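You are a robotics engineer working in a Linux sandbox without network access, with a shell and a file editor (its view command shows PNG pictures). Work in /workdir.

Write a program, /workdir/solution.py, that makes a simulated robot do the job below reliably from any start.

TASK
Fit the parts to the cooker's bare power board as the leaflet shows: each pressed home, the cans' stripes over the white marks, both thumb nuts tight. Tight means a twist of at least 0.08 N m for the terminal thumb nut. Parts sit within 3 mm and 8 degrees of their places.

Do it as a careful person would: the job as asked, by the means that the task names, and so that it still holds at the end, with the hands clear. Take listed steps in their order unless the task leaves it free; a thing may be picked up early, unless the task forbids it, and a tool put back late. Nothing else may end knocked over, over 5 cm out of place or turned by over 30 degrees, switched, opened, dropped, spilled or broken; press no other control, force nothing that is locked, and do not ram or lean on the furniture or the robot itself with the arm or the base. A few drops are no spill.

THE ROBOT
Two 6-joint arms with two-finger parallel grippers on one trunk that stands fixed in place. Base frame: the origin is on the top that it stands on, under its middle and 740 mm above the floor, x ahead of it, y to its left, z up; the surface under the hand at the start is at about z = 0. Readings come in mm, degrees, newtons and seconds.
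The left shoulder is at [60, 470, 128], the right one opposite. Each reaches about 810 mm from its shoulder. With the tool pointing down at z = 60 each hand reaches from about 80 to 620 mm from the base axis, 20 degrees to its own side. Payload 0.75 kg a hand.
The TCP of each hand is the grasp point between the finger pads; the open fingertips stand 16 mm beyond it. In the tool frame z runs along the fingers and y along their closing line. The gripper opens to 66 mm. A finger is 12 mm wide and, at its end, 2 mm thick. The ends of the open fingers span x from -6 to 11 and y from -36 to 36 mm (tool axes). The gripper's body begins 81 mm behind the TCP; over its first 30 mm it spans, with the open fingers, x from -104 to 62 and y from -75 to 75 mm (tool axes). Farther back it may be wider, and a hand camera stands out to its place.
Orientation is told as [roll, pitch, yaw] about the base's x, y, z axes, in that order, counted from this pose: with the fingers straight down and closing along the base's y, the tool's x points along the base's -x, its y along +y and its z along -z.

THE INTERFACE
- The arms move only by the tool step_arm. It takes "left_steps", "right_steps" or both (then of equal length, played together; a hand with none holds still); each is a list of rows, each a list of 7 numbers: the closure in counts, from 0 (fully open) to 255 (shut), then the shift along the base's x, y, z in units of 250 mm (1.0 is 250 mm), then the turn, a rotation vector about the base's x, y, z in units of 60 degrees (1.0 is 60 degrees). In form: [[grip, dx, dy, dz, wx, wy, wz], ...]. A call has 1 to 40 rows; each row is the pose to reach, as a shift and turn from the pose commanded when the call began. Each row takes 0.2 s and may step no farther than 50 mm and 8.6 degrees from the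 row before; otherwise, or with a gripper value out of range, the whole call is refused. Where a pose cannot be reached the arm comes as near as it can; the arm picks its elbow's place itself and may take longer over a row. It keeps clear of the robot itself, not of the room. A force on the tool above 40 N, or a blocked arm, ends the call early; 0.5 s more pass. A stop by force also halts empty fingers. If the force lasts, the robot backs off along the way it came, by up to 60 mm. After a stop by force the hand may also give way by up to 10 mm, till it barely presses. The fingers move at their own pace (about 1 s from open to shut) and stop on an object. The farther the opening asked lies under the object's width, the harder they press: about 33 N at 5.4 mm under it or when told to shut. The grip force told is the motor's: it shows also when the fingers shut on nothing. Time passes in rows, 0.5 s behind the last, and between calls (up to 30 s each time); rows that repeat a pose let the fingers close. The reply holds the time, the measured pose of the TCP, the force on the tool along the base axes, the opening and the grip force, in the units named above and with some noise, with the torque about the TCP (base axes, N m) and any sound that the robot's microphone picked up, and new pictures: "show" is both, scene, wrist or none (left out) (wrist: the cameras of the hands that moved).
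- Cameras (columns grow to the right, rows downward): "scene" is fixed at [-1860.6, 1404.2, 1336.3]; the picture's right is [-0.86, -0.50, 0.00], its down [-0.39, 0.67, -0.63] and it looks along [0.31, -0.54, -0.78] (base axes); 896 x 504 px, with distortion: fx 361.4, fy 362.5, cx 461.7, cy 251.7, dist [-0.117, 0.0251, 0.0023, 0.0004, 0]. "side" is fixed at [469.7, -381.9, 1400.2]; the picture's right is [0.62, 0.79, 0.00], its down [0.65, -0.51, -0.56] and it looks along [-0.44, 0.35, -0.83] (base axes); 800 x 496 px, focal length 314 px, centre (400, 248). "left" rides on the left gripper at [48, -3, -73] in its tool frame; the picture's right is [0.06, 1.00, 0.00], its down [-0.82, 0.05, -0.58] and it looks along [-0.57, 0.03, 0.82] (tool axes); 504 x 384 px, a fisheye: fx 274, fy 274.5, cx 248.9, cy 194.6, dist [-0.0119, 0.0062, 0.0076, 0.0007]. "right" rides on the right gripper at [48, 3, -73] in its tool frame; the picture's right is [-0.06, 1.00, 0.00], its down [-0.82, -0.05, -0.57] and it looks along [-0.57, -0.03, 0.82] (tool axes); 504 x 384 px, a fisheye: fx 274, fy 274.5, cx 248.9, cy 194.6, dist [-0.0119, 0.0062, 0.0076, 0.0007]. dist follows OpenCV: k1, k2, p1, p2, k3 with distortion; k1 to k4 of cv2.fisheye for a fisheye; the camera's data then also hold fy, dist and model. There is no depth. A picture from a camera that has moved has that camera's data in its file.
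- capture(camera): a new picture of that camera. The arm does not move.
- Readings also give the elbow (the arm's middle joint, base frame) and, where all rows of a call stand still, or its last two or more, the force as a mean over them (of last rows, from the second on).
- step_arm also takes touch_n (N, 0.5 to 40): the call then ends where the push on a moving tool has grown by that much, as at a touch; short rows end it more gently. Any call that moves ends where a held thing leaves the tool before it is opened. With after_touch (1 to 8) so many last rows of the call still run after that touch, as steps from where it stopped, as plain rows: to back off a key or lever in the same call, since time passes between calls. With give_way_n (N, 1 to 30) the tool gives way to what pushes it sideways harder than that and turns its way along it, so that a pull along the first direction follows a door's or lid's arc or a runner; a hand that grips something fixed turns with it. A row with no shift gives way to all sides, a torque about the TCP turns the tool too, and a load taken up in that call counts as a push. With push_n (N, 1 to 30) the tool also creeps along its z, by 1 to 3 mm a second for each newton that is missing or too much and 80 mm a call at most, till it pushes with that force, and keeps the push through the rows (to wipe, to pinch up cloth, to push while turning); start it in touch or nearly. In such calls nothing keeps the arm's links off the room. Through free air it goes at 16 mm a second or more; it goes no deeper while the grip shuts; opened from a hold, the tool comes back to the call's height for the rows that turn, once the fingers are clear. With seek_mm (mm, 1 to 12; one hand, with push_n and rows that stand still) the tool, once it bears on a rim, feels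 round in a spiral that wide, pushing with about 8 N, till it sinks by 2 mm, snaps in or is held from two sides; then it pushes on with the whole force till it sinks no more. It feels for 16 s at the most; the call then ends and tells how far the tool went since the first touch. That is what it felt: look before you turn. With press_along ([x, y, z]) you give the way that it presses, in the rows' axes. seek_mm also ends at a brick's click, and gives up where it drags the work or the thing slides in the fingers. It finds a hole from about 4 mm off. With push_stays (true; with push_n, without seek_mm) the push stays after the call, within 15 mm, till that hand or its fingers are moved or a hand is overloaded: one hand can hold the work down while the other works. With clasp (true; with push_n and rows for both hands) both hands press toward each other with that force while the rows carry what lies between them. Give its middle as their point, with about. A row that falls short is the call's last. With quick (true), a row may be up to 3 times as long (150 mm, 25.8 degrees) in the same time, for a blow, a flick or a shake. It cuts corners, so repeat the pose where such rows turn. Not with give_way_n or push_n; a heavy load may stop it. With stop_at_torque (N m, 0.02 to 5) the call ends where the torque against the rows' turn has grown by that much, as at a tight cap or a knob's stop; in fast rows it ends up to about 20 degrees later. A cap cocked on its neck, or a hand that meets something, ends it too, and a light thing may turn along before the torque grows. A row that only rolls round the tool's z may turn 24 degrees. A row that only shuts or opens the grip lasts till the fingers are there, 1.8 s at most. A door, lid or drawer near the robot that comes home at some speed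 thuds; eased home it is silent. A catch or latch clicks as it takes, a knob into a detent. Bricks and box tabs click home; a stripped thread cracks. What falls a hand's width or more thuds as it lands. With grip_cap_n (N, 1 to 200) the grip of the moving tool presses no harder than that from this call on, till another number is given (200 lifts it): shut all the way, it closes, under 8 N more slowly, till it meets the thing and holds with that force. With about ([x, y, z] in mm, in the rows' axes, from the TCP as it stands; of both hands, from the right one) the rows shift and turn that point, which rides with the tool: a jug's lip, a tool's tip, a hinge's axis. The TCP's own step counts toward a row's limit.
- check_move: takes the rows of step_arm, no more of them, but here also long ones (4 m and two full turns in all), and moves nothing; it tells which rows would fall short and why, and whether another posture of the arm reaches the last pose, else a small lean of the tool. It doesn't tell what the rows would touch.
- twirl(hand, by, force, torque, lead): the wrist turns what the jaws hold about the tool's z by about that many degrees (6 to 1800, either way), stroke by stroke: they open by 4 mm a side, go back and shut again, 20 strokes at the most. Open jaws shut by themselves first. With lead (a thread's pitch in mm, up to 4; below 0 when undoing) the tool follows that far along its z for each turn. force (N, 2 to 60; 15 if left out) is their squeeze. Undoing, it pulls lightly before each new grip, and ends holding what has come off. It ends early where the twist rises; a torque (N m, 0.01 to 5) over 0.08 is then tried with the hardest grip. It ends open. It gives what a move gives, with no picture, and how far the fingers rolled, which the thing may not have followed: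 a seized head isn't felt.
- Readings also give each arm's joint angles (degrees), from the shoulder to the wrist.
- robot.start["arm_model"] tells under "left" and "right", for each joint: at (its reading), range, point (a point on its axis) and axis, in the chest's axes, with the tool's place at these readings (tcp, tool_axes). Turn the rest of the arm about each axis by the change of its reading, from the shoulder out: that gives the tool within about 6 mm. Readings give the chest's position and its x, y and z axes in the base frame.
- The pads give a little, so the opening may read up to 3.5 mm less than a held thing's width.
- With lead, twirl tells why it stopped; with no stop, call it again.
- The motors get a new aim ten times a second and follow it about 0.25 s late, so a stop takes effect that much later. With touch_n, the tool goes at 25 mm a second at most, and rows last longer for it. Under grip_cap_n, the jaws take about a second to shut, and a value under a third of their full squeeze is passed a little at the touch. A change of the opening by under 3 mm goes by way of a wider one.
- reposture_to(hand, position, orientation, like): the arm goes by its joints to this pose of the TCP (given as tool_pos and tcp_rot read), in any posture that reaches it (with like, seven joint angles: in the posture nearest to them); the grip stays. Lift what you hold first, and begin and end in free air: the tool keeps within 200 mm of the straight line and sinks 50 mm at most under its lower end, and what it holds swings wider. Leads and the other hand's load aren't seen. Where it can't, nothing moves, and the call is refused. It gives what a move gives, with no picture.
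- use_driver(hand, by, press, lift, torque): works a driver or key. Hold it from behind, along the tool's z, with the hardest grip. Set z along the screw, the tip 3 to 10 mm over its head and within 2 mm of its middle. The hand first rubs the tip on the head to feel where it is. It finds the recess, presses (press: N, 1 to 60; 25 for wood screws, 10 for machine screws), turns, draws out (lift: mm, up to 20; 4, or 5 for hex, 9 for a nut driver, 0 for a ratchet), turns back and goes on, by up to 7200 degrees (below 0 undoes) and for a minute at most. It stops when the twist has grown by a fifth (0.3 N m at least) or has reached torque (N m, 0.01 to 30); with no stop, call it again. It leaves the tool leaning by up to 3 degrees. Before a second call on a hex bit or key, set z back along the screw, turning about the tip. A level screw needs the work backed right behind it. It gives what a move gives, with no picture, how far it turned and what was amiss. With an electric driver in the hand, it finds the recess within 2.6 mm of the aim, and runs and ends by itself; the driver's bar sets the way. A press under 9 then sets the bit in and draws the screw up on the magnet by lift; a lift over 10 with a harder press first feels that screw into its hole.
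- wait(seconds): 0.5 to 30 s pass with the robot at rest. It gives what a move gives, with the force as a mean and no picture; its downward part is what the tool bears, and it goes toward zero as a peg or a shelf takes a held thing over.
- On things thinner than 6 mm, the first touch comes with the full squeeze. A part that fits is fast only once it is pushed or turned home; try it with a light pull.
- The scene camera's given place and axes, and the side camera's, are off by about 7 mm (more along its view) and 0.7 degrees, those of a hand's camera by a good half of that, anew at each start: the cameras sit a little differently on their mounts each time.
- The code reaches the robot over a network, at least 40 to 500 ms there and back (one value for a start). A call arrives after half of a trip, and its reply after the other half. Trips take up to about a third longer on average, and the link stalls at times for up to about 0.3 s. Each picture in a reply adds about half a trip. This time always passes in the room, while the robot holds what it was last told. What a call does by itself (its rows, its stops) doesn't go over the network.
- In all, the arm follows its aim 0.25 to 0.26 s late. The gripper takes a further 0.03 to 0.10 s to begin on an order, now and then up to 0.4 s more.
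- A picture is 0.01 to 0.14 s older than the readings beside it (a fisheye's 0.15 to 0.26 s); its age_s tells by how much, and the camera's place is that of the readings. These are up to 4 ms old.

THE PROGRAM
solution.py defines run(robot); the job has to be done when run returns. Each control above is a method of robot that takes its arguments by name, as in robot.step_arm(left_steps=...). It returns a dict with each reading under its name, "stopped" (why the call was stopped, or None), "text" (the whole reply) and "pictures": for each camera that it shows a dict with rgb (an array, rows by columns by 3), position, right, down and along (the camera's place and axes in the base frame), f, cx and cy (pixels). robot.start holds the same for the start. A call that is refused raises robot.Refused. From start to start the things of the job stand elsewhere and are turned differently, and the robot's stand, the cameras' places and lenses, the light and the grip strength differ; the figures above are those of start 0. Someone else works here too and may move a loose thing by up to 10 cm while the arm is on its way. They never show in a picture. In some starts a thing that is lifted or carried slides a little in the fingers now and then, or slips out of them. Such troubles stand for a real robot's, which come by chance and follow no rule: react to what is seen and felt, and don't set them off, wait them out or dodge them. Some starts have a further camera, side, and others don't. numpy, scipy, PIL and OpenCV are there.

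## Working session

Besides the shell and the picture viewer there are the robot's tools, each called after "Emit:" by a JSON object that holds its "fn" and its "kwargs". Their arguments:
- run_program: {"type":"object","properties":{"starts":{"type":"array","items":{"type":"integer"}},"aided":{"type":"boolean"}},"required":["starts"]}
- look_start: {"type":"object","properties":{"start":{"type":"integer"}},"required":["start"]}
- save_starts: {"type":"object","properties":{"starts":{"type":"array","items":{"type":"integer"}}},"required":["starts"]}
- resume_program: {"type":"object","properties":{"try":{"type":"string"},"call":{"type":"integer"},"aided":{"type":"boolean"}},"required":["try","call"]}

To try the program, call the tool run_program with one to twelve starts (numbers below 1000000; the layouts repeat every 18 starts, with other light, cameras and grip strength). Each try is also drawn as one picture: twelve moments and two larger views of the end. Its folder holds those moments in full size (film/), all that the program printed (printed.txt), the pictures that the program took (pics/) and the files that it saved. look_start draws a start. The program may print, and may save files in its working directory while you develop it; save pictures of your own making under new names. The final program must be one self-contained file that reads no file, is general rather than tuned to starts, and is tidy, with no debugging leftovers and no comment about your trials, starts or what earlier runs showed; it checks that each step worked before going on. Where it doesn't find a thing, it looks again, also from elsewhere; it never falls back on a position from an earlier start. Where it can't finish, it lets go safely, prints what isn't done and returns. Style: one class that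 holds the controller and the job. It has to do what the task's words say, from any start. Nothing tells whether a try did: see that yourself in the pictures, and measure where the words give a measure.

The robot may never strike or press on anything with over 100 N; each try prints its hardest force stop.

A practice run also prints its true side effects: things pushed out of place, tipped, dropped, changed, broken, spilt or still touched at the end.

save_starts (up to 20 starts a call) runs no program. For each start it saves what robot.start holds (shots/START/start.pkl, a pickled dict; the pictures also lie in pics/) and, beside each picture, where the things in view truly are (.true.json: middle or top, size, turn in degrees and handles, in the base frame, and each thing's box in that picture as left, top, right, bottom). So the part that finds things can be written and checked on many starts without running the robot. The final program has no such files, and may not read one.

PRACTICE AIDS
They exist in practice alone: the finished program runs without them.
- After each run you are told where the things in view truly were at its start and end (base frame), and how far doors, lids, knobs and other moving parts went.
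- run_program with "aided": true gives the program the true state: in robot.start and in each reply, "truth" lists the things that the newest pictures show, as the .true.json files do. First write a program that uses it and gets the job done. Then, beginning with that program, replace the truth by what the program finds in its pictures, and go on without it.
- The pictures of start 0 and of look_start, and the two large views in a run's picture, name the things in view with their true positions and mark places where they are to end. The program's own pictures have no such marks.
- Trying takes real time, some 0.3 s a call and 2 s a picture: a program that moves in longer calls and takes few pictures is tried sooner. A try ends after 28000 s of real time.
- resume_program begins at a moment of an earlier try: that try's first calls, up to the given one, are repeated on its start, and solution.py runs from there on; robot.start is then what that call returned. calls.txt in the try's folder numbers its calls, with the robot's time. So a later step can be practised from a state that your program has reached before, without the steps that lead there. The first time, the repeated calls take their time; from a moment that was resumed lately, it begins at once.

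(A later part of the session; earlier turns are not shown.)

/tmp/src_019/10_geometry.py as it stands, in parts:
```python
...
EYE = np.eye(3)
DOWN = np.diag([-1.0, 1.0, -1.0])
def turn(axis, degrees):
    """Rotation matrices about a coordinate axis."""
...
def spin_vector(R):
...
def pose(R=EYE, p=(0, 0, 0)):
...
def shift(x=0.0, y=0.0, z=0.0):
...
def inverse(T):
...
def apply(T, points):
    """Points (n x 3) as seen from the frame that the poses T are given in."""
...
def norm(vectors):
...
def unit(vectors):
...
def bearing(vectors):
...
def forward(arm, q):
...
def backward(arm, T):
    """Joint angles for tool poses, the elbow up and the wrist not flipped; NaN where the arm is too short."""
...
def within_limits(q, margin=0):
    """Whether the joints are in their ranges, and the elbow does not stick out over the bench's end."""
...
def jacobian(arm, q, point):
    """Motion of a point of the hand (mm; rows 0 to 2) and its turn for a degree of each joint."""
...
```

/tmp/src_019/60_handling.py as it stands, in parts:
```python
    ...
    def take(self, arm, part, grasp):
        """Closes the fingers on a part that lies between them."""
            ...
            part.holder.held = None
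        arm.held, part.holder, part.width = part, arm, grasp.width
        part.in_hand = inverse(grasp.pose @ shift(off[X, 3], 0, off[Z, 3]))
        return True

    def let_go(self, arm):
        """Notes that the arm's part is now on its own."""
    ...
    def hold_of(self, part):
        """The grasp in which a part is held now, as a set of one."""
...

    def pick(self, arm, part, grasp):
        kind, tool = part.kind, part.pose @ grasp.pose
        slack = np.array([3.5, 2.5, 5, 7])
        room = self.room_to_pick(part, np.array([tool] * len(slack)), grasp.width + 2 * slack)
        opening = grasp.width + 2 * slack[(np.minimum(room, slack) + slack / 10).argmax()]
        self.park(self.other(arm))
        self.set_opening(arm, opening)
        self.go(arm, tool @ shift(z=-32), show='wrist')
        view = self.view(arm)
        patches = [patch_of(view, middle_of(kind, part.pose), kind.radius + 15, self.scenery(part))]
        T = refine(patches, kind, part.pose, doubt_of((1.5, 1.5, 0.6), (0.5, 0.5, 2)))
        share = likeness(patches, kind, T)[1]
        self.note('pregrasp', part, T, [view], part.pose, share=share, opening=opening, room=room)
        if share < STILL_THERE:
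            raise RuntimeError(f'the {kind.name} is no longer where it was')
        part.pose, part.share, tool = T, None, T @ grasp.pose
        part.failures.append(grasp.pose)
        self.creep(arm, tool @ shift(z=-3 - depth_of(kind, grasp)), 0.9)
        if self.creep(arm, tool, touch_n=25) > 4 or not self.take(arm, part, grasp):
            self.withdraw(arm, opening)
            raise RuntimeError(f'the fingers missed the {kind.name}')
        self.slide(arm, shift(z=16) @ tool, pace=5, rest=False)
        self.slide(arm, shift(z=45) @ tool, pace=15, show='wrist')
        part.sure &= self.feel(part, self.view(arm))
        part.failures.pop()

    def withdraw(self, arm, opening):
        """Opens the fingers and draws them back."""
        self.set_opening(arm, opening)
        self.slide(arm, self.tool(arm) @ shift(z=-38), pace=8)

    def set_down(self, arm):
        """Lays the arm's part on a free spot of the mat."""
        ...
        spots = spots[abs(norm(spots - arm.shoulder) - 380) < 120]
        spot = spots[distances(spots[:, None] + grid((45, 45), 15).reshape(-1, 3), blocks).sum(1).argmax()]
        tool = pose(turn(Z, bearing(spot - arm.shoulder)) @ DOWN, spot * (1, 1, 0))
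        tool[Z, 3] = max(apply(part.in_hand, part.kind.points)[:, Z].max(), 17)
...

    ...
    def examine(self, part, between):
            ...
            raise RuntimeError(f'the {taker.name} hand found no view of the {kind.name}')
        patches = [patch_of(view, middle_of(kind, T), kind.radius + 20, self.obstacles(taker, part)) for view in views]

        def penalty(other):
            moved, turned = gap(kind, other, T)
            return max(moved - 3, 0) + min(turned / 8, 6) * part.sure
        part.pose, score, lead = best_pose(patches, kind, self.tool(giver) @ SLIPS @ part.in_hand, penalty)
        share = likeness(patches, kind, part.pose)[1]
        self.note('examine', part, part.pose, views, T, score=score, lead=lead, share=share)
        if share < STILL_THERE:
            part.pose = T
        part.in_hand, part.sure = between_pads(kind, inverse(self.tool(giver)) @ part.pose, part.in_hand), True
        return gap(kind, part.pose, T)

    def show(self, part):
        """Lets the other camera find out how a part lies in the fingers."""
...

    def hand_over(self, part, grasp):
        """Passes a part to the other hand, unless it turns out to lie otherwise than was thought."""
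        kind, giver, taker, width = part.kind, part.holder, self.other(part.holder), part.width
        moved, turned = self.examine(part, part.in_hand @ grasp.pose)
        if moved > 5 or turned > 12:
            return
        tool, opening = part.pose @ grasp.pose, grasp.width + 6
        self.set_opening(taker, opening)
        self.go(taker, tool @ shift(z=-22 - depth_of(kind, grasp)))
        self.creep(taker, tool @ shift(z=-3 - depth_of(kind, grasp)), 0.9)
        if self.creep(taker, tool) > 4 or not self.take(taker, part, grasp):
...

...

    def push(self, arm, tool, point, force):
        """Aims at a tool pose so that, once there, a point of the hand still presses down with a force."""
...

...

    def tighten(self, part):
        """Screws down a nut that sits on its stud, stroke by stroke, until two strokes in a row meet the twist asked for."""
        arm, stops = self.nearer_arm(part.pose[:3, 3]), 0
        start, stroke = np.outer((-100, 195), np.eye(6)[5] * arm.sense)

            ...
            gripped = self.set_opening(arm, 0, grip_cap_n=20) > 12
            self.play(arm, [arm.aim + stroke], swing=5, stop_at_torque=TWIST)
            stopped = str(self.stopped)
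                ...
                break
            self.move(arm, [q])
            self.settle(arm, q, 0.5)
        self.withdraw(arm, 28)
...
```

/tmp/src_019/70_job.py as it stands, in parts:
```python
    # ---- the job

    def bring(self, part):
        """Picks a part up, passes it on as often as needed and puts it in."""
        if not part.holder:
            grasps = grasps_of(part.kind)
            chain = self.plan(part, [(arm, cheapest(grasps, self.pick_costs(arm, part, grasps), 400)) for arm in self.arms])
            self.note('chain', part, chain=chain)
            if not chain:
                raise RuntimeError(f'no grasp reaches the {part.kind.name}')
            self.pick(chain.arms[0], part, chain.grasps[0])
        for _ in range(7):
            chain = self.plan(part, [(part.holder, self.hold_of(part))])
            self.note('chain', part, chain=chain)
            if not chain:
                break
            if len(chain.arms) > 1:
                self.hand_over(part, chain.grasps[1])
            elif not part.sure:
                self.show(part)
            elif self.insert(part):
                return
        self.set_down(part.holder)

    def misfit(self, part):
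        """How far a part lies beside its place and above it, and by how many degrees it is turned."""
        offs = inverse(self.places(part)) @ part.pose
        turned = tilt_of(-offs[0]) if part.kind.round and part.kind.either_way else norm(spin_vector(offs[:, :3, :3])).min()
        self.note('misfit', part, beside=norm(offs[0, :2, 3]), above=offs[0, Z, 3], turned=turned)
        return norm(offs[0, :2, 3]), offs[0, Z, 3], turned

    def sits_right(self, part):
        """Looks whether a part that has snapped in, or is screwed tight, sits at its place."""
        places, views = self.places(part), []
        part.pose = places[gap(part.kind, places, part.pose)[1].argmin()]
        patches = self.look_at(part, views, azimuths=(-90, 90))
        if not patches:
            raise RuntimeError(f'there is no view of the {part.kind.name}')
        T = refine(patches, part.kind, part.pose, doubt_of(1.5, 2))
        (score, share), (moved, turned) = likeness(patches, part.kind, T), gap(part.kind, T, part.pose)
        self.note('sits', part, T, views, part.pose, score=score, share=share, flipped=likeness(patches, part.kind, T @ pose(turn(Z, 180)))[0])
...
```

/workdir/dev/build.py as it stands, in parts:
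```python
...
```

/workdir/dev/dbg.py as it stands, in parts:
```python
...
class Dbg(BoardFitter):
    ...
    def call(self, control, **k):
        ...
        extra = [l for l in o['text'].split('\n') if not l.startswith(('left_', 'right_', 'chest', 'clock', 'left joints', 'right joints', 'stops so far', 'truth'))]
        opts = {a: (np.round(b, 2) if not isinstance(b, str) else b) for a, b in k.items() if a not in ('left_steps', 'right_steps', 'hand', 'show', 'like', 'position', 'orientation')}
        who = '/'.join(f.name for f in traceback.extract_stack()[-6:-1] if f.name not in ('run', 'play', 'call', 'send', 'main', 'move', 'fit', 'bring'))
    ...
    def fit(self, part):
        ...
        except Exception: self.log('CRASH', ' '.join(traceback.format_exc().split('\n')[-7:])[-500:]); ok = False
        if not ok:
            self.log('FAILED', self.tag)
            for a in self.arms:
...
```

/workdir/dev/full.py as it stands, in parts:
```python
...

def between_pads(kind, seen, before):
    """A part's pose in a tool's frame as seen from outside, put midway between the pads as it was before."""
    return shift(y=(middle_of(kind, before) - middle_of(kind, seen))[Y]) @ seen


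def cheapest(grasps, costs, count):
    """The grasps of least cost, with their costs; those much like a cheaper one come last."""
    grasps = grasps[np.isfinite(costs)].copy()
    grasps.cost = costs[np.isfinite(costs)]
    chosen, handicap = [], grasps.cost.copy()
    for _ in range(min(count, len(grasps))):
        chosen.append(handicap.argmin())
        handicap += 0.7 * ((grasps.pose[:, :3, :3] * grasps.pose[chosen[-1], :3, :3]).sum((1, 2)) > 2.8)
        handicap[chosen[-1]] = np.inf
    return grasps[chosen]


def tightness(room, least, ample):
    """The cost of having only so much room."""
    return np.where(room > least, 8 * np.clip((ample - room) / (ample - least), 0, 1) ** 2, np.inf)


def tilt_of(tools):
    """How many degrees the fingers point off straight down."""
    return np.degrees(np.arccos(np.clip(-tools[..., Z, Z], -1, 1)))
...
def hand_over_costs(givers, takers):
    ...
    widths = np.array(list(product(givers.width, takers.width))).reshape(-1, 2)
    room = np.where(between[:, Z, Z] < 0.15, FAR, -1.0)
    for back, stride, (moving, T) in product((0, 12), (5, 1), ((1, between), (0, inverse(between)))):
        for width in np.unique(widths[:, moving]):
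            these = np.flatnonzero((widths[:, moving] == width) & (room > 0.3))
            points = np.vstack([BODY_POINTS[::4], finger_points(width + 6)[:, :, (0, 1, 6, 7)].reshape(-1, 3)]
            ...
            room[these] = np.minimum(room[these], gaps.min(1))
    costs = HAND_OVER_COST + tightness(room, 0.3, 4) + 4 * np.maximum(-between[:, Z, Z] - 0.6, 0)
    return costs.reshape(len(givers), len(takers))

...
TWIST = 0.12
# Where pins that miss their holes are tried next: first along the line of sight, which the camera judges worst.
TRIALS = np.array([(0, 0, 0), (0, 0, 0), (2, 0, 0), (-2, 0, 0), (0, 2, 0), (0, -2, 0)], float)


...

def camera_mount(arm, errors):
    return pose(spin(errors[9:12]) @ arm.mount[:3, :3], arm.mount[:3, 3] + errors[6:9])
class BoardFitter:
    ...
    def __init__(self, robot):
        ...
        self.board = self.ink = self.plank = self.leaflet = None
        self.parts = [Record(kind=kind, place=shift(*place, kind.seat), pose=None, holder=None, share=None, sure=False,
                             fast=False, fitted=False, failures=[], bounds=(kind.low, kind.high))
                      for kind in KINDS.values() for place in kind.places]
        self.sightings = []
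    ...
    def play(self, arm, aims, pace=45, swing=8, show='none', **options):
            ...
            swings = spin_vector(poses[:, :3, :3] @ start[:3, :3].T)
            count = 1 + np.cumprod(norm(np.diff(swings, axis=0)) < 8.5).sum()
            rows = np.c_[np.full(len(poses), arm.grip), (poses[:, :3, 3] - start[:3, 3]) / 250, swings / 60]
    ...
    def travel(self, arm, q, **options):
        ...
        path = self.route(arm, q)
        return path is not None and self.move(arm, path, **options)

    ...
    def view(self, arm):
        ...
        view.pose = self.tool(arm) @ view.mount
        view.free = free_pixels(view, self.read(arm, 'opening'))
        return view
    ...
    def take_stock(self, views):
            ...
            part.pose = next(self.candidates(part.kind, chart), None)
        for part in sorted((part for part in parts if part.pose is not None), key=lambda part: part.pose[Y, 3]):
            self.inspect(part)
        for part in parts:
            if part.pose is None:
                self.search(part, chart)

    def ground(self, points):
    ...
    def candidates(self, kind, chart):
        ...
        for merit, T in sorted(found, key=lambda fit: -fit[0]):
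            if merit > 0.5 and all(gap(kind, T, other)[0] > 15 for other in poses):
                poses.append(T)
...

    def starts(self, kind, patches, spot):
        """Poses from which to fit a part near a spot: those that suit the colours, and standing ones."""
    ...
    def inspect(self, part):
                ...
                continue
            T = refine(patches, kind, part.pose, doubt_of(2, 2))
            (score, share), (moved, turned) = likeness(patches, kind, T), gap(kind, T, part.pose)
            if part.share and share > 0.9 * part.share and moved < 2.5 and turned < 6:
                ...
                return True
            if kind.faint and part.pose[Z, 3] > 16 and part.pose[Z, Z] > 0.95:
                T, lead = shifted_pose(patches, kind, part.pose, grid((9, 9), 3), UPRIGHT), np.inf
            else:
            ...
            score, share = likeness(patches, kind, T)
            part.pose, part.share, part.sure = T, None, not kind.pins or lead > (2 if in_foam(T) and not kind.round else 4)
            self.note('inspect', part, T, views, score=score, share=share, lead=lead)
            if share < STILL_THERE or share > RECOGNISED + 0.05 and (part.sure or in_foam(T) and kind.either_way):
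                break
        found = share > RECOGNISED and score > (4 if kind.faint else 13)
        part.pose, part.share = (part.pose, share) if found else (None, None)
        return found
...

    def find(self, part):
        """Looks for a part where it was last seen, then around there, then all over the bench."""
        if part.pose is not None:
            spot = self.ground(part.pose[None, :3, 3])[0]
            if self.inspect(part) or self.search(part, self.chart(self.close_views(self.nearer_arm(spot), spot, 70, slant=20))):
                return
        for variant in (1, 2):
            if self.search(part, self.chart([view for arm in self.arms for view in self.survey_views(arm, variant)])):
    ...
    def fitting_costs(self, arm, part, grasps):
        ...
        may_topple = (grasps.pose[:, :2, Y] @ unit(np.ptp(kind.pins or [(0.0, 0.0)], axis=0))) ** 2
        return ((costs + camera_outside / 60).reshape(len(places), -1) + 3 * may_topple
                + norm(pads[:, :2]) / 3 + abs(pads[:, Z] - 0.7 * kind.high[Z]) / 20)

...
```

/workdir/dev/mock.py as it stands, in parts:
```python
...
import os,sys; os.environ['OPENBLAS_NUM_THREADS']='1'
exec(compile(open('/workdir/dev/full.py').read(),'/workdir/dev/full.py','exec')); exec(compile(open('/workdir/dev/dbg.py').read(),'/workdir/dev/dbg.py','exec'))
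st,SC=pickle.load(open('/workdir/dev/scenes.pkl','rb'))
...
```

```bash
cd /workdir/dev; cat > /tmp/ed1.py <<'E'
import sys; sys.path.insert(0,'/workdir/dev')
from ed import *
rep('50',
'''# Where pins that miss their holes are tried next: first along the line of sight, which the camera judges worst.
TRIALS = np.array([(0, 0, 0), (0, 0, 0), (2, 0, 0), (-2, 0, 0), (0, 2, 0), (0, -2, 0)], float)
''','''# How pins that miss their holes are tried next: shifted along the line of sight, shifted across it, or turned.
TRIALS = [(0, 0, 0), (0, 0, 0), (0, 0, 0), (0, 0, 14), (0, 0, -14), (2, 0, 0), (-2, 0, 0), (0, 2, 0), (0, -2, 0),
          (0, 0, 0), (0, 0, 28), (0, 0, -28), (3.5, 0, 0), (-3.5, 0, 0)]
SHOULDER, ROLL = np.eye(6)[[1, 5]]
''',
'''pose=None, holder=None, share=None, sure=False,
                             fast=False, fitted=False, failures=[], bounds=(kind.low, kind.high))''',
'''bounds=(kind.low, kind.high), pose=None, holder=None,
                             share=None, sure=False, slid=False, pressed=False, fast=False, fitted=False, failures=[], misses=0)''',
'''axis=0)) < 8.5).sum()''','''axis=0)) < max(swing, 8) + 0.5).sum()''',
'''        return path is not None and self.move(arm, path, **options)''',
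'''        return path is not None and self.move(arm, np.repeat(path, 2, 0)[:-1], pace=55, swing=13, quick=True, **options)''',
'''free_pixels(view, self.read(arm, 'opening'))''','''free_pixels(view, self.read(arm, 'opening') + 2.5 * bool(arm.held))''',
'''def camera_mount(''','''def raised(arm, q, height):
    """The posture q with the fingers so much higher, by a turn of the shoulder alone."""
    return q + SHOULDER * height / jacobian(arm, q, apply(forward(arm, q), [PAD])[0])[Z, 1]


def camera_mount(''')

rep('40',
'''FAR, -1.0)''','''FAR, -FAR)''','''(room > 0.3))''','''(room > -1.5))''',
'''    costs = HAND_OVER_COST + tightness(room, 0.3, 4) + 4 * np.maximum(-between[:, Z, Z] - 0.6, 0)
''','''    costs = HAND_OVER_COST + 2 * tightness(room, -1.5, 4) + 10 * np.maximum(0.3 - room, 0)
    costs += 4 * np.maximum(-between[:, Z, Z] - 0.6, 0)
''')

rep('58',
'''        return ((costs + camera_outside / 60).reshape(len(places), -1) + 3 * may_topple
''','''        pinches_legs = (kind.name == 'clip') & ((abs(grasps.pose[:, Y, Y]) < 0.9) | (pads[:, Z] < 10.5))
        return ((costs + camera_outside / 60).reshape(len(places), -1) + np.where(pinches_legs, np.inf, 3 * may_topple)
''')

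rep('55',
'''        for part in sorted((part for part in parts if part.pose is not None), key=lambda part: part.pose[Y, 3]):
            self.inspect(part)
        for part in parts:
            if part.pose is None:
                self.search(part, chart)
''','''        glimpsed = sorted(((part, part.pose) for part in parts if part.pose is not None), key=lambda pair: pair[1][Y, 3])
        missing = [(part, T) for part, T in glimpsed if not self.inspect(part)]
        for part in parts:
            if part.pose is None:
                self.search(part, chart)
        for part, T in missing:
            if part.pose is None:
                self.search_around(part, T)
''',
'''            if merit > 0.5 and all(gap(kind, T, other)[0] > 15 for other in poses):''',
'''            if merit > 0.5 and all(gap(kind, T, other)[0] > 15 for other in poses) and not self.count_at(kind, T):''',
'''    def starts(self''','''    def count_at(self, kind, T):
        """How many parts of a kind are taken to be at a pose."""
        return sum(part.kind is kind and part.pose is not None and gap(kind, part.pose, T)[0] < 9 for part in self.parts)

    def starts(self''',
'''            T = refine(patches, kind, part.pose, doubt_of(2, 2))
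''','''            upright = kind.faint and part.pose[Z, 3] > 16 and part.pose[Z, Z] > 0.95
            T = refine(patches, kind, part.pose, UPRIGHT if upright else doubt_of(2, 2))
''',
'''            if kind.faint and part.pose[Z, 3] > 16 and part.pose[Z, Z] > 0.95:
''','''            if upright:
''',
'''            part.pose, part.share, part.sure = T, None, not kind.pins or lead > (2 if in_foam(T) and not kind.round else 4)
''','''            plain = in_foam(T) and not (kind.round and kind.pins)
            part.pose, part.share, part.sure = T, None, plain and kind.either_way or lead > (2 if plain else 4)
''',
'''        found = share > RECOGNISED and score > (4 if kind.faint else 13)
''','''        found = share > RECOGNISED - 0.1 * (score > 150) and score > (4 if kind.faint else 13) and self.count_at(kind, part.pose) == 1
''',
'''    def find(self, part):
        """Looks for a part where it was last seen, then around there, then all over the bench."""
        if part.pose is not None:
            spot = self.ground(part.pose[None, :3, 3])[0]
            if self.inspect(part) or self.search(part, self.chart(self.close_views(self.nearer_arm(spot), spot, 70, slant=20))):
                return
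''','''    def search_around(self, part, T):
        spot = self.ground(T[None, :3, 3])[0]
        return self.search(part, self.chart(self.close_views(self.nearer_arm(spot), spot, 70, slant=20)))

    def find(self, part):
        """Looks for a part where it was last seen, then around there, then all over the bench."""
        last = part.pose
        if last is not None and (self.inspect(part) or self.search_around(part, last)):
            return
''')

rep('60','''        arm.held, part.holder, part.width = part, arm, grasp.width
''','''        arm.held, part.holder, part.width, part.faintest = part, arm, grasp.width, STILL_THERE
''',
'''        spot = spots[distances(spots[:, None] + grid((45, 45), 15).reshape(-1, 3), blocks).sum(1).argmax()]
''','''        room = distances(spots[:, None] + grid((45, 45), 15).reshape(-1, 3), blocks).mean(1)
        spot = spots[np.argmax(room - norm(spots - self.board[:3, 3]) / 300)]
''')
redef('60','''
    def feel(self, part, view, twist=0):
        """Corrects how a part lies in the fingers from their own camera, and notes whether it seems to have slid."""
        kind, tool = part.kind, view.pose @ inverse(view.mount)
        T = tool @ part.in_hand
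        patches = [patch_of(view, middle_of(kind, T), kind.radius + 20, self.obstacles(view.arm))]
        doubt = (doubt_of((1.2, 1.5, 0.05), 0, patches[0].axes) + doubt_of(0, (0.5, 1, 1) if kind.faint else (1, 3, 2), tool)
                 + doubt_of(0, (0, 0, twist), T))
        fits = [refine(patches, kind, tool @ slip @ part.in_hand, doubt) for slip in SLIPS]
        scores, shares = np.array([likeness(patches, kind, fit) for fit in fits]).T
        best = np.argmax(np.where((scores > scores[0] + 5 + 0.1 * abs(scores[0])) & (shares > shares[0] + 0.05), scores, -np.inf))
        moved, turned = gap(kind, fits[best], T)
        self.note('feel', part, fits[best], [view], T, best=best, score=scores[best], share=shares[best])
        part.slid = moved > 2.2 or turned > 6 + twist or shares[best] < part.faintest
        part.in_hand, part.faintest = inverse(tool) @ fits[best], min(0.6 * shares[best], STILL_THERE)

    def close_on(self, arm, part, grasp, opening, doubt, reach=0, **options):
        """Brings the open fingers around a part, by sight, and shuts them."""
        kind, depth = part.kind, depth_of(part.kind, grasp)
        self.set_opening(arm, opening)
        self.go(arm, part.pose @ grasp.pose @ shift(z=-max(32, depth + 12)), show='wrist')
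        view = self.view(arm)
        patches = [patch_of(view, middle_of(kind, part.pose), kind.radius + 15, self.obstacles(arm, part))]
        T = shifted_pose(patches, kind, part.pose, grid((reach, reach), 3) @ patches[0].axes.T, doubt)
        share = likeness(patches, kind, T)[1]
        self.note('pregrasp', part, T, [view], part.pose, share=share, opening=opening)
        if share > STILL_THERE:
            part.pose = T
        elif not part.holder:
            raise RuntimeError(f'the {kind.name} is no longer where it was')
        part.share, tool = None, part.pose @ grasp.pose
        self.creep(arm, tool @ shift(z=-3 - depth), 0.9)
        if self.creep(arm, tool, **options) > 4 or not self.take(arm, part, grasp):
            self.withdraw(arm, opening)
            raise RuntimeError(f'the {arm.name} hand missed the {kind.name}')
''')
redef('60','''
    def pick(self, arm, part, grasp):
        slack = np.array([3.5, 2.5, 5, 7])
        room = self.room_to_pick(part, np.array([part.pose @ grasp.pose] * len(slack)), grasp.width + 2 * slack)
        opening = grasp.width + 2 * slack[(np.minimum(room, slack) + slack / 10).argmax()]
        self.park(self.other(arm))
        part.failures.append(grasp.pose)
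        self.close_on(arm, part, grasp, opening, doubt_of((1.5, 1.5, 0.6), (0.5, 0.5, 2)), touch_n=25)
        tool = part.pose @ grasp.pose
        if part.stuck and in_foam(part.pose):
            self.rock_loose(arm, part, tool)
        part.stuck = True
        self.slide(arm, shift(z=16) @ tool, pace=5, rest=False)
        self.slide(arm, shift(z=45) @ tool, pace=15, show='wrist')
        self.feel(part, self.view(arm), 8 * part.kind.round)
        part.stuck = part.pressed = False
        part.failures.pop()

    def rock_loose(self, arm, part, tool):
        """Rolls a part whose pins stick in the foam around on the edge of its foot, ever wider, pulling lightly."""
        angles, headings = np.r_[np.linspace(4, 20, 24), [20] * 8], turn(Z, np.arange(32) * 45)
        leans, foot = pose(headings @ turn(X, angles) @ headings.swapaxes(1, 2)), part.pose[:3, 3]
        body = apply(part.pose, part.kind.skins[1].points) - foot
        lifts = np.minimum(-apply(leans, body)[..., Z].min(1), PIN) + 5
        tools = pose(leans[:, :3, :3], foot + lifts[:, None] * EYE[Z]) @ shift(*-foot) @ tool
        path = backward(arm, tools)
        path = path[within_limits(path) & (clearance(tools, hand_shape(part.width), self.obstacles(arm)) > 2)]
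        for i, q in enumerate(path):
            self.move(arm, [q], rest=False, pace=6, swing=5, show='wrist' if i % 4 == 3 else 'none')
            self.note('rock', part, self.whereabouts(part), [self.view(arm)] if i % 4 == 3 else [], F=self.read(arm, 'wrist_force'), op=self.read(arm, 'opening'))
''')
rep('60','''        def penalty(other):
            moved, turned = gap(kind, other, T)
            return max(moved - 3, 0) + min(turned / 8, 6) * part.sure
        part.pose, score, lead = best_pose(patches, kind, self.tool(giver) @ SLIPS @ part.in_hand, penalty)
        share = likeness(patches, kind, part.pose)[1]
        self.note('examine', part, part.pose, views, T, score=score, lead=lead, share=share)
        if share < STILL_THERE:
            part.pose = T
        part.in_hand, part.sure = between_pads(kind, inverse(self.tool(giver)) @ part.pose, part.in_hand), True
''','''        part.pose = held_pose(patches, part, self.tool(giver))
        self.note('examine', part, part.pose, views, T, sure=part.sure, slid=part.slid, sc=np.array(likeness(patches, kind, part.pose)) * (1, 100))
        part.in_hand = between_pads(kind, inverse(self.tool(giver)) @ part.pose, part.in_hand)
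        part.sure, part.slid = True, False
''',''' for view in views]

        part.pose = held''',''' for view in views]
        part.pose = held''')
rep('50','slid=False, pressed','slid=False, stuck=False, pressed','fitted=False, failures','fitted=False,\n                             failures')
redef('40','''
def between_pads(kind, seen, before):
    """A part's pose in a tool's frame as the other arm sees it, less the shift that may be that arm's own error."""
    way = (middle_of(kind, seen) - middle_of(kind, before)) * (1, 0, 1)
    return centred(kind, seen[:3, :3], middle_of(kind, before) + unit(way) * max(norm(way) - 3, norm(way) / 4))


def held_pose(patches, part, tool):
    """The pose of a part in a tool's fingers: turned as was thought, unless another pose fits clearly better."""
    kind, T = part.kind, tool @ part.in_hand

    def penalty(other):
        moved, turned = gap(kind, other, T)
        return max(moved - 3, 0) + min(turned / 8, 6 if part.sure else 1)

    def merit(other):
        return likeness(patches, kind, other)[0] - penalty(other)

    free = best_pose(patches, kind, tool @ SLIPS @ part.in_hand, penalty)[0]
    starts = [T, *centred(kind, (tool @ SLIPS[::5] @ part.in_hand)[:1 + 2 * part.slid, :3, :3], middle_of(kind, free))]
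    kept = max((refine(patches, kind, start, doubt_of(5, (1.5, 2 + 3 * part.slid, 1.5), tool)) for start in starts), key=merit)
    seen = kept if merit(kept) > merit(free) - (0.2 if part.sure else 0.03) * abs(merit(free)) - 1 else free
    return seen if likeness(patches, kind, seen)[1] > STILL_THERE else T
''')
redef('60','''
    def hand_over(self, part, grasp):
        """Passes a part to the other hand, unless it turns out to lie otherwise than was thought."""
        giver, taker, width = part.holder, self.other(part.holder), part.width
        moved, turned = self.examine(part, part.in_hand @ grasp.pose)
        if moved < 7 and turned < 12:
            self.close_on(taker, part, grasp, grasp.width + 6, doubt_of(1.2, 0.7), 3)
            self.withdraw(giver, width + 6)
            self.feel(part, self.view(taker))
''')
s=open('/workdir/src/60_handling.py').read()
a=s.index('    def push('); b=s.index('    def tighten(')
s=s[:a]+'''    def push(self, arm, q, force, moving=True):
        """Aims at a posture so that, once there, the fingers still press down with a force.  Tells how high they stay."""
        J = jacobian(arm, q, apply(forward(arm, q), [PAD])[0])
        aim = self.rest_aim(arm, q) + FRICTION * SHOULDER * moving - COMPLIANCE * np.degrees(J[Z]) * force / 1000
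        self.play(arm, [aim] * 3, pace=5)
        return apply(self.tool(arm) - forward(arm, q), [PAD])[0, Z]

    def press(self, part, arm, q, blocked=np.inf):
        """Presses a part down ever harder until it snaps in, unless it is blocked so high.  Tells how high it stays."""
        before = len(self.sounds)
        for force in (1, 8, 13, 17, 21, 25):
            height, sounds = self.push(arm, q, force), self.sounds[before:]
            self.note('push', force=force, off=apply(self.tool(arm) - forward(arm, q), [PAD])[0], sounds=sounds, F=self.read(arm, 'wrist_force'))
            if self.stopped or sounds.rfind('snap') > sounds.rfind('pop') or height < -4 or force > 10 and height > blocked:
                break
        self.push(arm, self.joints(arm), 4, moving=False)
        part.fast |= 'snap' in self.sounds[before:]
        return height

    def hover(self, part, way, trial):
        """Holds a part just over its place, by sight, unless it has slid.  Gives the posture in which it is seated."""
        kind, arm = part.kind, part.holder
        level = 2 if kind.faint else kind.entry - 1.5
        for look in range(4):
            view, place = self.view(arm), self.places(part)[way]
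            place = self.anchor(view, place[:3, 3]) @ place @ trial
            self.feel(part, view)
            entering = self.line(arm, self.joints(arm), shift(z=level) @ place @ inverse(part.in_hand))[-1]
            above = forward(arm, raised(arm, entering, kind.entry + 2.5 - level))
            miss = ((self.tool(arm) - above) @ part.in_hand)[:3, 3]
            self.note('hover', miss=miss)
            if part.slid or norm(miss * (1, 1, 0.3)) < 0.5 + 0.2 * look:
                break
            self.creep(arm, above, 0.4)
        return raised(arm, entering, -level)

    def insert(self, part):
        """Tries once to put a part into its place.  Tells whether it went in; if not, it is still in the fingers."""
        kind, arm = part.kind, part.holder
        way = self.fitting_costs(arm, part, self.hold_of(part)).argmin()
        trials = [trial for trial in TRIALS if kind.round and kind.pins or not trial[2]]
        x, y, yaw = trials[part.misses % len(trials)]
        # The heat sink comes down a little way off the parts that it is to stand against.
        lee = EYE[Y] * (kind.name == 'heat sink')
        aside = turn(Z, bearing(part.in_hand[Y]) - 90) @ (x, y, 0) + 0.6 * lee
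        self.park(self.other(arm))
        self.go(arm, self.places(part)[way] @ pose(turn(Z, yaw), 3 * lee + (0, 0, 36)) @ inverse(part.in_hand), show='wrist')
        seated = self.hover(part, way, pose(turn(Z, yaw), aside))
        if not part.slid:
            if kind.name == 'nut':
                short = kind.entry - 3 - self.push(arm, raised(arm, seated, 3), 3)
                self.note('nut', short=short, off=apply(self.tool(arm) - forward(arm, seated), [PAD])[0])
                self.relax(arm)
            else:
                short = kind.entry - self.press(part, arm, seated, kind.entry - 2.3)
            if part.fast or short > (0.7 if kind.name == 'nut' else 3.8):
                self.withdraw(arm, self.let_go(arm).width + 3)
                return True
            if kind.pins and not any((x, y, yaw)):
                # The height at which the pins met the board tells how far along the line of sight the part is held.
                sight = part.in_hand[:3, 3] - arm.mount[:3, 3]
                part.in_hand = shift(*sight * np.clip(short, -3, 1) / min(self.tool(arm)[Z, :3] @ sight, -40)) @ part.in_hand
            part.misses += 1
            part.sure = part.misses < 2 or any(trials[part.misses % len(trials)])
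        self.slide(arm, shift(z=25) @ self.tool(arm), pace=8)
        return False

    def press_home(self, part):
        """Presses with the shut fingertips on top of a part that stands in its place."""
        top = self.board @ part.place @ shift(*np.mean(part.kind.pins or [(0, 0)], 0), part.kind.high[Z])
        tools = top @ pose(turn(Z, np.array([60, 90, 120, 240, 270, 300])) @ DOWN) @ shift(-PAD[X], 0, -FINGER[0, 0])
        room = room_to_grip(tools, np.zeros(len(tools)), self.scenery(part))
        costs = np.array([posture_costs(arm, tools, 30) + np.minimum(tightness(room, -9, 3), 9) for arm in self.arms])
        side, best = np.unravel_index(costs.argmin(), costs.shape)
        arm, tool = self.arms[side], tools[best]
        self.park(self.other(arm))
        self.set_opening(arm, 0)
        self.go(arm, shift(z=30) @ tool)
        self.creep(arm, forward(arm, raised(arm, backward(arm, tool), 11)))
        height = self.press(part, arm, backward(arm, tool))
        self.slide(arm, shift(z=35) @ tool, pace=10)
        self.note('pressed home', part, name=part.kind.name, height=height, sounds=self.sounds)
        part.pressed = True

'''+s[b:]
open('/workdir/src/60_handling.py','w').write(s)
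rep('60','np.eye(6)[5] * arm.sense','ROLL * arm.sense','swing=5, stop_at_torque','swing=5 if stops else 8, stop_at_torque',
'''            self.move(arm, [q])
''','''            self.move(arm, [q], swing=20, quick=True)
''')
open('/workdir/src/70_job.py','w').write('''
    # ---- the job

    def bring(self, part):
        """Picks a part up, passes it on as often as needed and puts it in."""
        if not part.holder:
            grasps = grasps_of(part.kind)
            chain = self.plan(part, [(arm, cheapest(grasps, self.pick_costs(arm, part, grasps), 400)) for arm in self.arms])
            self.note('chain', part, chain=chain)
            if not chain:
                raise RuntimeError(f'no grasp reaches the {part.kind.name}')
            self.pick(chain.arms[0], part, chain.grasps[0])
        for _ in range(16):
            chain = self.plan(part, [(part.holder, self.hold_of(part))])
            self.note('chain', part, chain=chain)
            if chain and len(chain.arms) > 1:
                self.hand_over(part, chain.grasps[1])
            elif part.slid or not part.sure:
                self.show(part)
            elif not chain:
                break
            elif self.insert(part):
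                return
        self.set_down(part.holder)

    def in_place(self, part):
        """Whether a part stands the right way round in its place, pressed home or not."""
        kind, offs = part.kind, inverse(self.places(part)) @ part.pose
        turned = tilt_of(-offs[0]) if kind.round and kind.either_way else norm(spin_vector(offs[:, :3, :3])).min()
        self.note('misfit', part, beside=norm(offs[0, :2, 3]), above=offs[0, Z, 3], turned=turned)
        return norm(offs[0, :2, 3]) < 3 and -3 < offs[0, Z, 3] < kind.entry - 0.5 and turned < 45

    def sits_right(self, part):
        """Looks whether a part that has snapped in, or is screwed tight, sits the right way round at its place."""
        kind, places, views = part.kind, self.places(part), []
        place = part.pose = places[gap(kind, places, part.pose)[1].argmin()]
        patches = self.look_at(part, views, azimuths=(-90, 90))
        if not patches:
            raise RuntimeError(f'there is no view of the {kind.name}')
        T = refine(patches, kind, place, doubt_of(1.5, 2))
        (score, share), (moved, turned) = likeness(patches, kind, T), gap(kind, T, place)
        backwards = not kind.either_way and likeness(patches, kind, T @ pose(turn(Z, 180)))[0] > score
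        self.note('sits', part, T, views, part.pose, score=score, share=share, flipped=likeness(patches, kind, T @ pose(turn(Z, 180)))[0])
        if share > STILL_THERE and moved < 3 and turned < 8 and not backwards:
            return True
        seen = self.inspect(part)
        if seen and not self.in_place(part):
            return False
        part.pose = place
        return seen or 'pop' not in self.sounds

    def advance(self, part):
        """Takes the next step with a part."""
        if part.fast:
            part.fast = part.fitted = self.sits_right(part)
            return
        if not part.holder:
            self.find(part)
        if part.holder or part.pressed or not self.in_place(part):
            self.bring(part)
        elif part.kind.name == 'nut':
            self.tighten(part)
        else:
            self.press_home(part)

    def secure(self, part):
        """Presses on a fitted part and on those around it, until all that has popped out meanwhile has snapped in again."""
        latched = [other for other in self.parts if other.fitted and other.kind.name != 'nut']
        bare = [a for i, a in enumerate(latched) if all(norm((a.place - b.place)[:2, 3]) > 5 for b in latched[i + 1:])]
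        for other in sorted(bare, key=lambda other: norm((other.place - part.place)[:2, 3]))[:4] * 2:
            if self.sounds.count('snap') - self.sounds.count('pop') >= (part.kind.name != 'nut'):
                break
            self.press_home(other)

    def fit(self, part):
        """Fits one part, trying again after setbacks.  Tells whether it sits right."""
        self.sounds = ''
        for _ in range(12):
            try:
                if part.fitted:
                    self.secure(part)
                    break
                self.advance(part)
            except (RuntimeError, self.robot.Refused) as setback:
                print(f'Setback: {setback}.')
                self.note('TROUBLE', why=str(setback))
                self.back_off()
        return part.fitted

    def back_off(self):
        """Draws the hands back from whatever they are close to."""
        for arm in self.arms:
            shape, blocks, tool = self.shape(arm), self.obstacles(arm), self.tool(arm)
            tools = np.array([tool, tool @ shift(z=-35), shift(z=35) @ tool])
            best = np.minimum(clearance(tools, shape, blocks), 12).argmax()
            if best:
                self.slide(arm, tools[best], pace=10)

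    def prepare(self):
        for arm in self.arms:
            self.resync(arm)
        for arm in self.arms:
            self.calibrate(arm)
        self.ink = learn_ink(self.sightings)
        self.take_stock([view for arm in self.arms[::-1] for view in self.survey_views(arm)])

    def finish(self, arm):
        """Lays down what the arm still holds and takes it out of the way."""
        if arm.held:
            self.set_down(arm)
        self.park(arm)

    def run(self):
        try:
            self.prepare()
            for part in self.parts:
                if not self.fit(part):
                    break
            for arm in self.arms:
                self.finish(arm)
        except (RuntimeError, self.robot.Refused) as failure:
            print(f'Stopped: {failure}.')
        missing = [part.kind.name for part in self.parts if not part.fitted]
        print(f'Not fitted: {", ".join(missing)}.' if missing else 'All parts are fitted.')


def run(robot):
    BoardFitter(robot).run()
''')
E
python3 /tmp/ed1.py && python3 build.py && cat mock.py fake.py ms.sh t_feel.py | cut -c1-260; sed -n 1,58p ../src/10_geometry.py | grep -A6 "def grid\|def unit\|def pose"
```

```text
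# offline smoke test: kinematic robot, crude renderer
import os,sys; os.environ['OPENBLAS_NUM_THREADS']='1'
exec(compile(open('/workdir/dev/full.py').read(),'/workdir/dev/full.py','exec')); exec(compile(open('/workdir/dev/dbg.py').read(),'/workdir/dev/dbg.py','exec'))
st,SC=pickle.load(open('/workdir/dev/scenes.pkl','rb'))
FRICTION=FRICTION*0; COMPLIANCE=COMPLIANCE*0.01
class Mock:
    class Refused(Exception): pass
    def __init__(s,n):
        s.start=dict(st); s.F=BoardFitter(s); s.sc=SC[n]; s.F.board=s.F.plank=s.sc.board; s.t=0
        s.A={a.name:a for a in s.F.arms}
        for a in s.F.arms: a.aim=s.F.read_joints(a); a.op=66.; a.h=None
        for p,T in zip(s.F.parts,s.sc.poses): p.pose=T
    def q(s,a): return a.aim+DROOP*weight_torques(a,a.aim+DROOP*weight_torques(a,a.aim))
    def pic(s,a):
        v=Record(lens=a.lens,pose=forward(a,s.q(a))@a.mount); px=np.stack(np.meshgrid(np.arange(0,504,4)+1.5,np.arange(0,384,4)+1.5),-1); im=np.zeros((96,126,3),np.uint8)+np.uint8(MAT_COLOUR)
        for z,c in ((12,'wood'),(21,'foam'),(42,'board')): im[abs(s.F.ground(on_level(v,px,z))[...,2]-z)<1.5]=PAINTS[c][0]
        im=cv2.resize(im,(504,384)); tri=[]; C=[c[0] for c in PAINTS.values()]
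        for p in s.F.parts:
            for k,so in enumerate(p.kind.solids):
                P=apply(p.pose,so.hull.points)[so.hull.simplices]; N=so.hull.equations[:,:3]@p.pose[:3,:3].T; d=P.mean(1)-v.pose[:3,3]; ok=((N*d).sum(1)<0)&(unit(d)@v.pose[:3,2]>.5)&(norm(d)<260)
                tri+=[(-r,np.int32(u*16),(np.array(C[so.paint])*(.75+.3*n@(.3,.5,.8))).tolist()) for r,u,n in zip(norm(d[ok]),project(v,P[ok]),N[ok])]
        for _,u,c in sorted(tri,key=lambda t:t[0]): cv2.fillConvexPoly(im,u,c,8,4)
        return dict(rgb=im)
    def reply(s,shown=(),heard=None):
        o=dict(stopped=None,text='',clock=s.t,pictures={a.name:s.pic(a) for a in shown},heard=heard)
        for h,a in s.A.items():
            q=s.q(a); T=forward(a,q); o.update({h+'_tool_pos':T[:3,3],h+'_tcp_rot':Rotation.from_matrix(T[:3,:3]@DOWN).as_euler('xyz',degrees=True),h+'_joint angles':np.insert(q,2,0),h+'_opening':a.op,h+'_wrist_force':[0,0,0],h+'_ft_torque':[0,0,0],h+'_grip_fo
        return o
    def carry(s,a):
        if a.h: a.h.pose=forward(a,s.q(a))@a.rel
    def reposture_to(s,hand,position,orientation,like): s.A[hand].aim=np.delete(like,2); s.carry(s.A[hand]); return s.reply()
    def twirl(s,hand,**k):
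        a=s.A[hand]; p=min(s.F.parts,key=lambda p:norm(p.pose[:3,3]-forward(a,s.q(a))[:3,3])); p.pose=s.F.board@p.place; a.h=None; a.op=24
        o=s.reply(); o['text']='twirl: the twist rose to 0.15 N m'; return o
    def step_arm(s,show='none',**k):
        h='left' if 'left_steps' in k else 'right'; a=s.A[h]; rows=np.array(k[h+'_steps']); T=forward(a,a.aim); r=rows[-1]; s.t+=.2*len(rows)+.8; heard=None
        d=np.diff(np.vstack([np.zeros(7),rows]),axis=0); assert norm(d[:,1:4]).max()<.2 and norm(d[:,4:]).max()*60<8.6 and len(rows)<=40
        a.aim=backward(a,pose(spin(r[4:]*60)@T[:3,:3],T[:3,3]+r[1:4]*250)); assert np.isfinite(a.aim).all(); s.carry(a); op=66*(1-r[0]/255); T=forward(a,s.q(a))
        if op>1: a.h=None; a.op=op
        elif not a.h:
            p=min(s.F.parts,key=lambda p:norm(apply(p.pose,p.kind.points)-apply(T,[PAD])).min()); a.rel=inverse(T)@p.pose; P=apply(a.rel,p.kind.points[p.kind.points[:,2]>-.1]); w=np.ptp(P[:,1])
            if P[:,2].min()<16 and norm(P-PAD).min()<20 and w<a.op+2: a.h=p; a.op=min(p.kind.grips,key=lambda g:abs(g.width-w+1)).width-1.2
            else: a.op=0
        if a.h:
            o=inverse(s.F.board@a.h.place)@a.h.pose
            if norm(o[:2,3])<3 and o[2,3]<0.3: heard='snap'
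        o=s.reply([a]*(show=='wrist'),heard)
        if 'stop_at_torque' in k and a.h:
            a.h.pose=s.F.board@a.h.place; a.h.turns=a.h.__dict__.get('turns',0)+1; a.rel=inverse(T)@a.h.pose
            if a.h.turns>2: o['stopped']='the torque grew'
        return o
if __name__=='__main__':
  for n in eval(sys.argv[1]):
    os.makedirs(f'/workdir/runs/m_start{n}',exist_ok=True); os.chdir(f'/workdir/runs/m_start{n}'); M=Mock(n); F=Dbg(M); F.board=F.plank=M.sc.board; F.leaflet=M.sc.leaflet
    for a in F.arms: a.gain=np.ones(3); a.palette=palette(a.gain); F.resync(a); 
    for a in F.arms: F.park(a)
    F.anchor=lambda *a:np.eye(4)
    for p,T in zip(F.parts,M.sc.poses): p.pose=T
    if len(sys.argv)>3:
        def true(kind,T): return min((p.pose for p in M.F.parts if p.kind is kind),key=lambda P:norm(P[:3,3]-T[:3,3])).copy()
        refine=lambda P,kind,T,*a,**k: true(kind,T); best_pose=lambda P,kind,S,*a: (true(kind,S[0]),50,50); likeness=lambda *a:(50,.7); patch_of=lambda *a,**k:Record(axes=EYE); F.starts=lambda *a:[]; Mock.pic=lambda s,a:dict(rgb=np.zeros((384,504,3),np.uint8))
    for i in eval(sys.argv[2]): F.fit(F.parts[i])
from pv import *
def fake(s,cls=BoardFitter):
    B,M,T,V=setup(s)
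    st=load(rn(s),['start'])[0][2]; F=cls(Record(start=st)); F.board=B
    for a in F.arms:
        a.errors=[v for v in V if v.arm.name==a.name][0].arm.errors
        for v in V:
            if v.arm.name==a.name: v.arm=a
    return F,M,T,V
for f in "$@"; do echo -n "$(basename $(dirname $f)): "; grep -E '====|TROUBLE|CRASH|FAILED|chain none' $f | sed -E 's/^n[0-9]+ #[0-9]+ //; s/==== (.*)  t=.*/\1/; s/TROUBLE  why=/!/' | uniq | awk '/^(!|CRASH|FAILED|chain)/{printf "[%s: %s] ",p,$0; next}{p=$0}'
# replay feel chains offline
from nv import *
import re
ims=[]
for name in sys.argv[2:]:
    R=Run(name); F=R.F; cur=None; out=[]
    for nn,n in R.N.items():
        if not re.search(sys.argv[1],F.parts[n.part].kind.name): continue
        if n.what=='take': cur=None; out.append('\n  n%d %s:'%(nn,F.parts[n.part].kind.name))
        if n.what!='feel': continue
        n,p,V=R.at(nn); v=V[0]
        if cur is not None: p.in_hand=cur
        v.free=free_pixels(v,v.opening+2.5); got={}
        F.note=lambda w,part,T,views,ref,**k: got.update(k,T=T,ref=ref); p.felt=0.3
        F.feel(p,v); cur=p.in_hand; T=got['T']; c=apply(T,[(p.kind.low+p.kind.high)/2])[0]
        ts=[t for t in v.truth or () if t['name']==TRUE.get(p.kind.name,p.kind.name+' capacitor')]; t=min(ts,key=lambda t:norm(c-t['centre'])) if ts else None
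        out.append('[%s%.2f m%.1f t%.0f/%s]'%('B%d '%got['best'] if got['best'] else '',got['share'],gap(p.kind,T,got['ref'])[0],tilt_of(-T),t and t['tilt']))
        if len(out)>1 and out[-2][0]=='\n' or got['best']: ims.append(tile(v,p.kind,[T],165,15,f'{name} {nn}'))
    print(name,*[o for i,o in enumerate(out) if any(x[0]=='\n' for x in out[max(i-5,0):i+1])])
sheet(ims[:24],8)
def pose(R=EYE, p=(0, 0, 0)):
    T = np.zeros(np.broadcast_shapes(np.shape(R)[:-2], np.shape(p)[:-1]) + (4, 4))
    T[..., :3, :3], T[..., :3, 3], T[..., 3, 3] = R, p, 1
    return T


def shift(x=0.0, y=0.0, z=0.0):
--
def unit(vectors):
    return vectors / (norm(vectors)[..., None] + 1e-12)


def bearing(vectors):
    return np.degrees(np.arctan2(vectors[..., Y], vectors[..., X]))
```

```bash
cd /workdir/dev; python3 - <<'E'
from ed import *
rep('mock',"assert norm(d[:,1:4]).max()<.2 and norm(d[:,4:]).max()*60<8.6","K=3 if k.get('quick') else 1; assert norm(d[:,1:4]).max()<.2*K and norm(d[:,4:]).max()*60<8.6*K")
rep('t_feel','p.felt=0.3','p.faintest=0.3')
rep('dbg','''    def fit(self, part):
''','''    cap = 600

    def park(self, arm):
        if self.tag and self.reply['clock'] > self.until: self.until = 1e9; raise TimeoutError('cap')
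        super().park(arm)

    def fit(self, part):
        self.until = self.reply['clock'] + self.cap
''','''        if not ok:
''','''        self.until = 1e9
        if not ok:
''')
E
cat > e7.py <<'E'
def run(robot):
    F = Dbg(robot); F.cap = 300; F.prepare()
    for i in (0, 1, 2, 3, 4, 8, 11, 12):
        if F.reply['clock'] < 1700 or i > 10 and in_foam(F.parts[i].pose): F.fit(F.parts[i])
E
cat > e0.py <<'E'
def run(robot):
    F = Dbg(robot); F.prepare()
    for part in F.parts:
        if F.reply['clock'] < 3900: F.fit(part)
    for arm in F.arms: F.finish(arm)
E
python3 build.py; (timeout 500 python3 mock.py "range(26,29)" "range(18)" fast > /tmp/m1.txt 2>&1 &) ; timeout 500 python3 t_feel.py 'transistor' 19:43 19:47 19:40 2>&1 | cut -c1-200; sleep 60; tail -5 /tmp/m1.txt; bash ms.sh ../runs/m_start2[678]/log.txt
```

```text
19:43 
  n57 transistor: [0.44 m0.6 t2/2] [0.49 m0.3 t2/2] [B5 0.80 m2.4 t8/4] [0.75 m0.3 t7/4] 
  n80 transistor: [0.82 m0.3 t92/90] 
  n90 transistor: [0.53 m0.3 t39/38] [0.57 m0.9 t2/3] [0.55 m0.1 t2/3] [0.54 m0.1 t1/2]
19:47 
  n56 transistor: [0.51 m0.1 t1/2] [0.50 m0.6 t3/2] [0.52 m0.1 t3/2] [0.54 m0.2 t3/2]
19:40 
  n60 transistor: [0.48 m0.3 t1/1] [0.50 m0.4 t5/3] [0.48 m0.4 t5/4] [0.37 m0.8 t6/5] [0.39 m0.1 t7/4] 
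  n89 transistor: [0.76 m0.2 t89/90] 
  n93 transistor: [0.50 m0.3 t47/47] [0.54 m0.1 t1/3] [0.51 m0.2 t2/2] [0.70 m0.4 t0/2] [0.58 m0.4 t1/1]
    return _wrapit(obj, method, *args, **kwds)
    result = getattr(arr, method)(*args, **kwds)
numpy._core._exceptions._UFuncOutputCastingError: Cannot cast ufunc 'multiply' output from dtype('float64') to dtype('bool') with casting rule 'same_kind'
m_start26: 
m_start27: 
m_start28: 
```

```bash
cd /workdir/dev; sed -i 's/if not isinstance(b, str) else b/if not isinstance(b, (str, bool)) else b/' dbg.py; (timeout 500 python3 mock.py "range(26,29)" "range(18)" fast > /tmp/m1.txt 2>&1 &) ; cat nv.py | cut -c1-250; ./M 19:43 52 75
```

```text
import os,sys; os.environ['OPENBLAS_NUM_THREADS']='1'
exec(compile(open('/workdir/dev/full.py').read(),'/workdir/dev/full.py','exec')); exec(compile(open('/workdir/dev/dbg.py').read(),'/workdir/dev/dbg.py','exec'))
import glob
RAW=False
class Run:
    def __init__(s,name):
        a,b=name.split(':'); s.dir=glob.glob(f'/workdir/runs/{int(a):03d}*_start{b}')[0]; f=open(s.dir+'/log.pkl','rb'); s.N={}; s.V={}; s.C=[None]; s.f=f; s.name=name
        while 1:
            at=f.tell()
            try: k,t,x=pickle.load(f)
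            except Exception: break
            if k=='start': s.F=BoardFitter(Record(start=x))
            if k=='prep': s.F.__dict__.update(x)
            if k=='survey': s.survey=x
            if k=='note': s.N[x.nn]=x
            if k=='view': s.V[x['id']]=at
            if k=='call': s.C.append(x)
    def view(s,i):
        s.f.seek(s.V[i]); v=Record(**pickle.load(s.f)[2]); v.free=np.unpackbits(v.free).reshape(384,504); v.arm=s.F.arms[v.arm=='right']; return v
    def at(s,nn):
        n=s.N[nn]; Dbg.restore(s.F,n.state); s.F.reply=n.state['reply']; return n,s.F.parts[n.part],[s.view(i) for i in n.views]
def tile(v,kind,Ts,size=220,reach=None,label=''):
    c=middle_of(kind,Ts[0]); r=reach or kind.radius*1.15+7; eye=v.pose[:3,3]; z=unit(c-eye); x=unit(np.cross(v.pose[:3,1],z)); A=np.c_[x,np.cross(z,x),z]; res=2*r/(size-1)
    im=sample(np.ascontiguousarray(v.rgb[...,::-1]),project(v,apply(pose(A,c),grid((r,r),res)))); im=np.uint8(255*(im/255.)**.75)
    for T,col in zip(Ts,((0,0,255),(255,255,0),(0,255,0))):
        if T is None or RAW: continue
        P=(apply(T,kind.outline.points[strokes_seen(Record(eye=eye),kind,T)])-eye)@A
        for u in (P[:,:2]/P[:,2:]*norm(c-eye)+r)/res: cv2.circle(im,np.int32(u*16).tolist(),10,col,-1,16,4)
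    cv2.putText(im,label,(2,12),0,.4,(255,255,255),1); return im
def sheet(ims,cols,name='/tmp/o.png'):
    ims=list(ims); ims+=[ims[0]*0]*(-len(ims)%cols); cv2.imwrite(name,np.vstack([np.hstack(ims[i:i+cols]) for i in range(0,len(ims),cols)]))
if __name__=='__main__':
    ims=[]; reach=None; size=220
    for a in sys.argv[1:]:
        if ':' in a: R=Run(a)
        elif a[0]=='r' and a!='raw': reach=float(a[1:]) or None
        elif a=='raw': RAW=True
        elif a=='fit': RAW=False
        elif a[0]=='s': size=int(a[1:])
        else:
            a,_,k=a.partition('.'); n,p,V=R.at(int(a)); ims+=[tile(v,p.kind,[n.T],size,reach=reach,label=f'{R.name} n{a} {n.what}') for i,v in enumerate(V) if not k or str(i) in k]
    sheet(ims,min(len(ims),1320//size))
n53 again d[0.3 -0.3 0.5] r[-2 -1 0] T[-3 -3 -1] tilt 0 sc=62 sh=0.62
n55 chain R 1.1 (w5 t15 p[0 0 11]) picktilt 15
n56 pregrasp d[1.3 0.1 0] r[0 0 0] T[-2 -4 -1] tilt 0 sh=0.86 opening=19.00
n57 take off=[0.4 0 -0.5] opening=3.80
n58 feel d[-0.4 0.4 -0.1] r[0 0 0] T[-1 -4 -2] tilt 2 sc=8 sh=0.41
n59 chain R 0.9 (w5 t15 p[0 0 12])
n60 examine d[2.4 -0.8 0] r[-1 -1 -4] T[-1 -1 1] tilt 41 sc=50 lead=26.32 sh=0.63
n61 chain R 1.5 (w5 t16 p[-2 0 12])
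n63 feel d[-0.4 -0.2 -0.1] r[0 -2 0] T[0 -2 -1] tilt 2 sc=2 sh=0.18
n64 chain R 1.4 (w5 t17 p[-2 0 12])
n65 examine d[0.8 -0.2 1] r[-1 -3 0] T[-2 0 0] tilt 41 sc=51 lead=30.04 sh=0.62
n66 chain R 2.1 (w5 t20 p[-3 0 12])
n68 feel d[-1.7 -0.1 -0.7] r[0 0 0] T[0 -4 -2] tilt 4 best=2 sc=3 sh=0.19
n69 chain R 1.5 (w5 t20 p[-1 0 13])
n70 examine d[2.6 -0.6 -1.6] r[1 -1 0] T[-1 0 1] tilt 39 sc=49 lead=22.78 sh=0.63
n71 chain R 2.4 (w5 t20 p[-4 0 15])
n73 feel d[-1.2 0 -0.1] r[0 -1 0] T[1 -2 0] tilt 4 sc=1 sh=0.15
n74 chain R 2 (w5 t21 p[-2 0 15])
n75 examine d[2.6 -1 1.1] r[3 4 1] T[-1 0 1] tilt 39 sc=46 lead=18.47 sh=0.59
```

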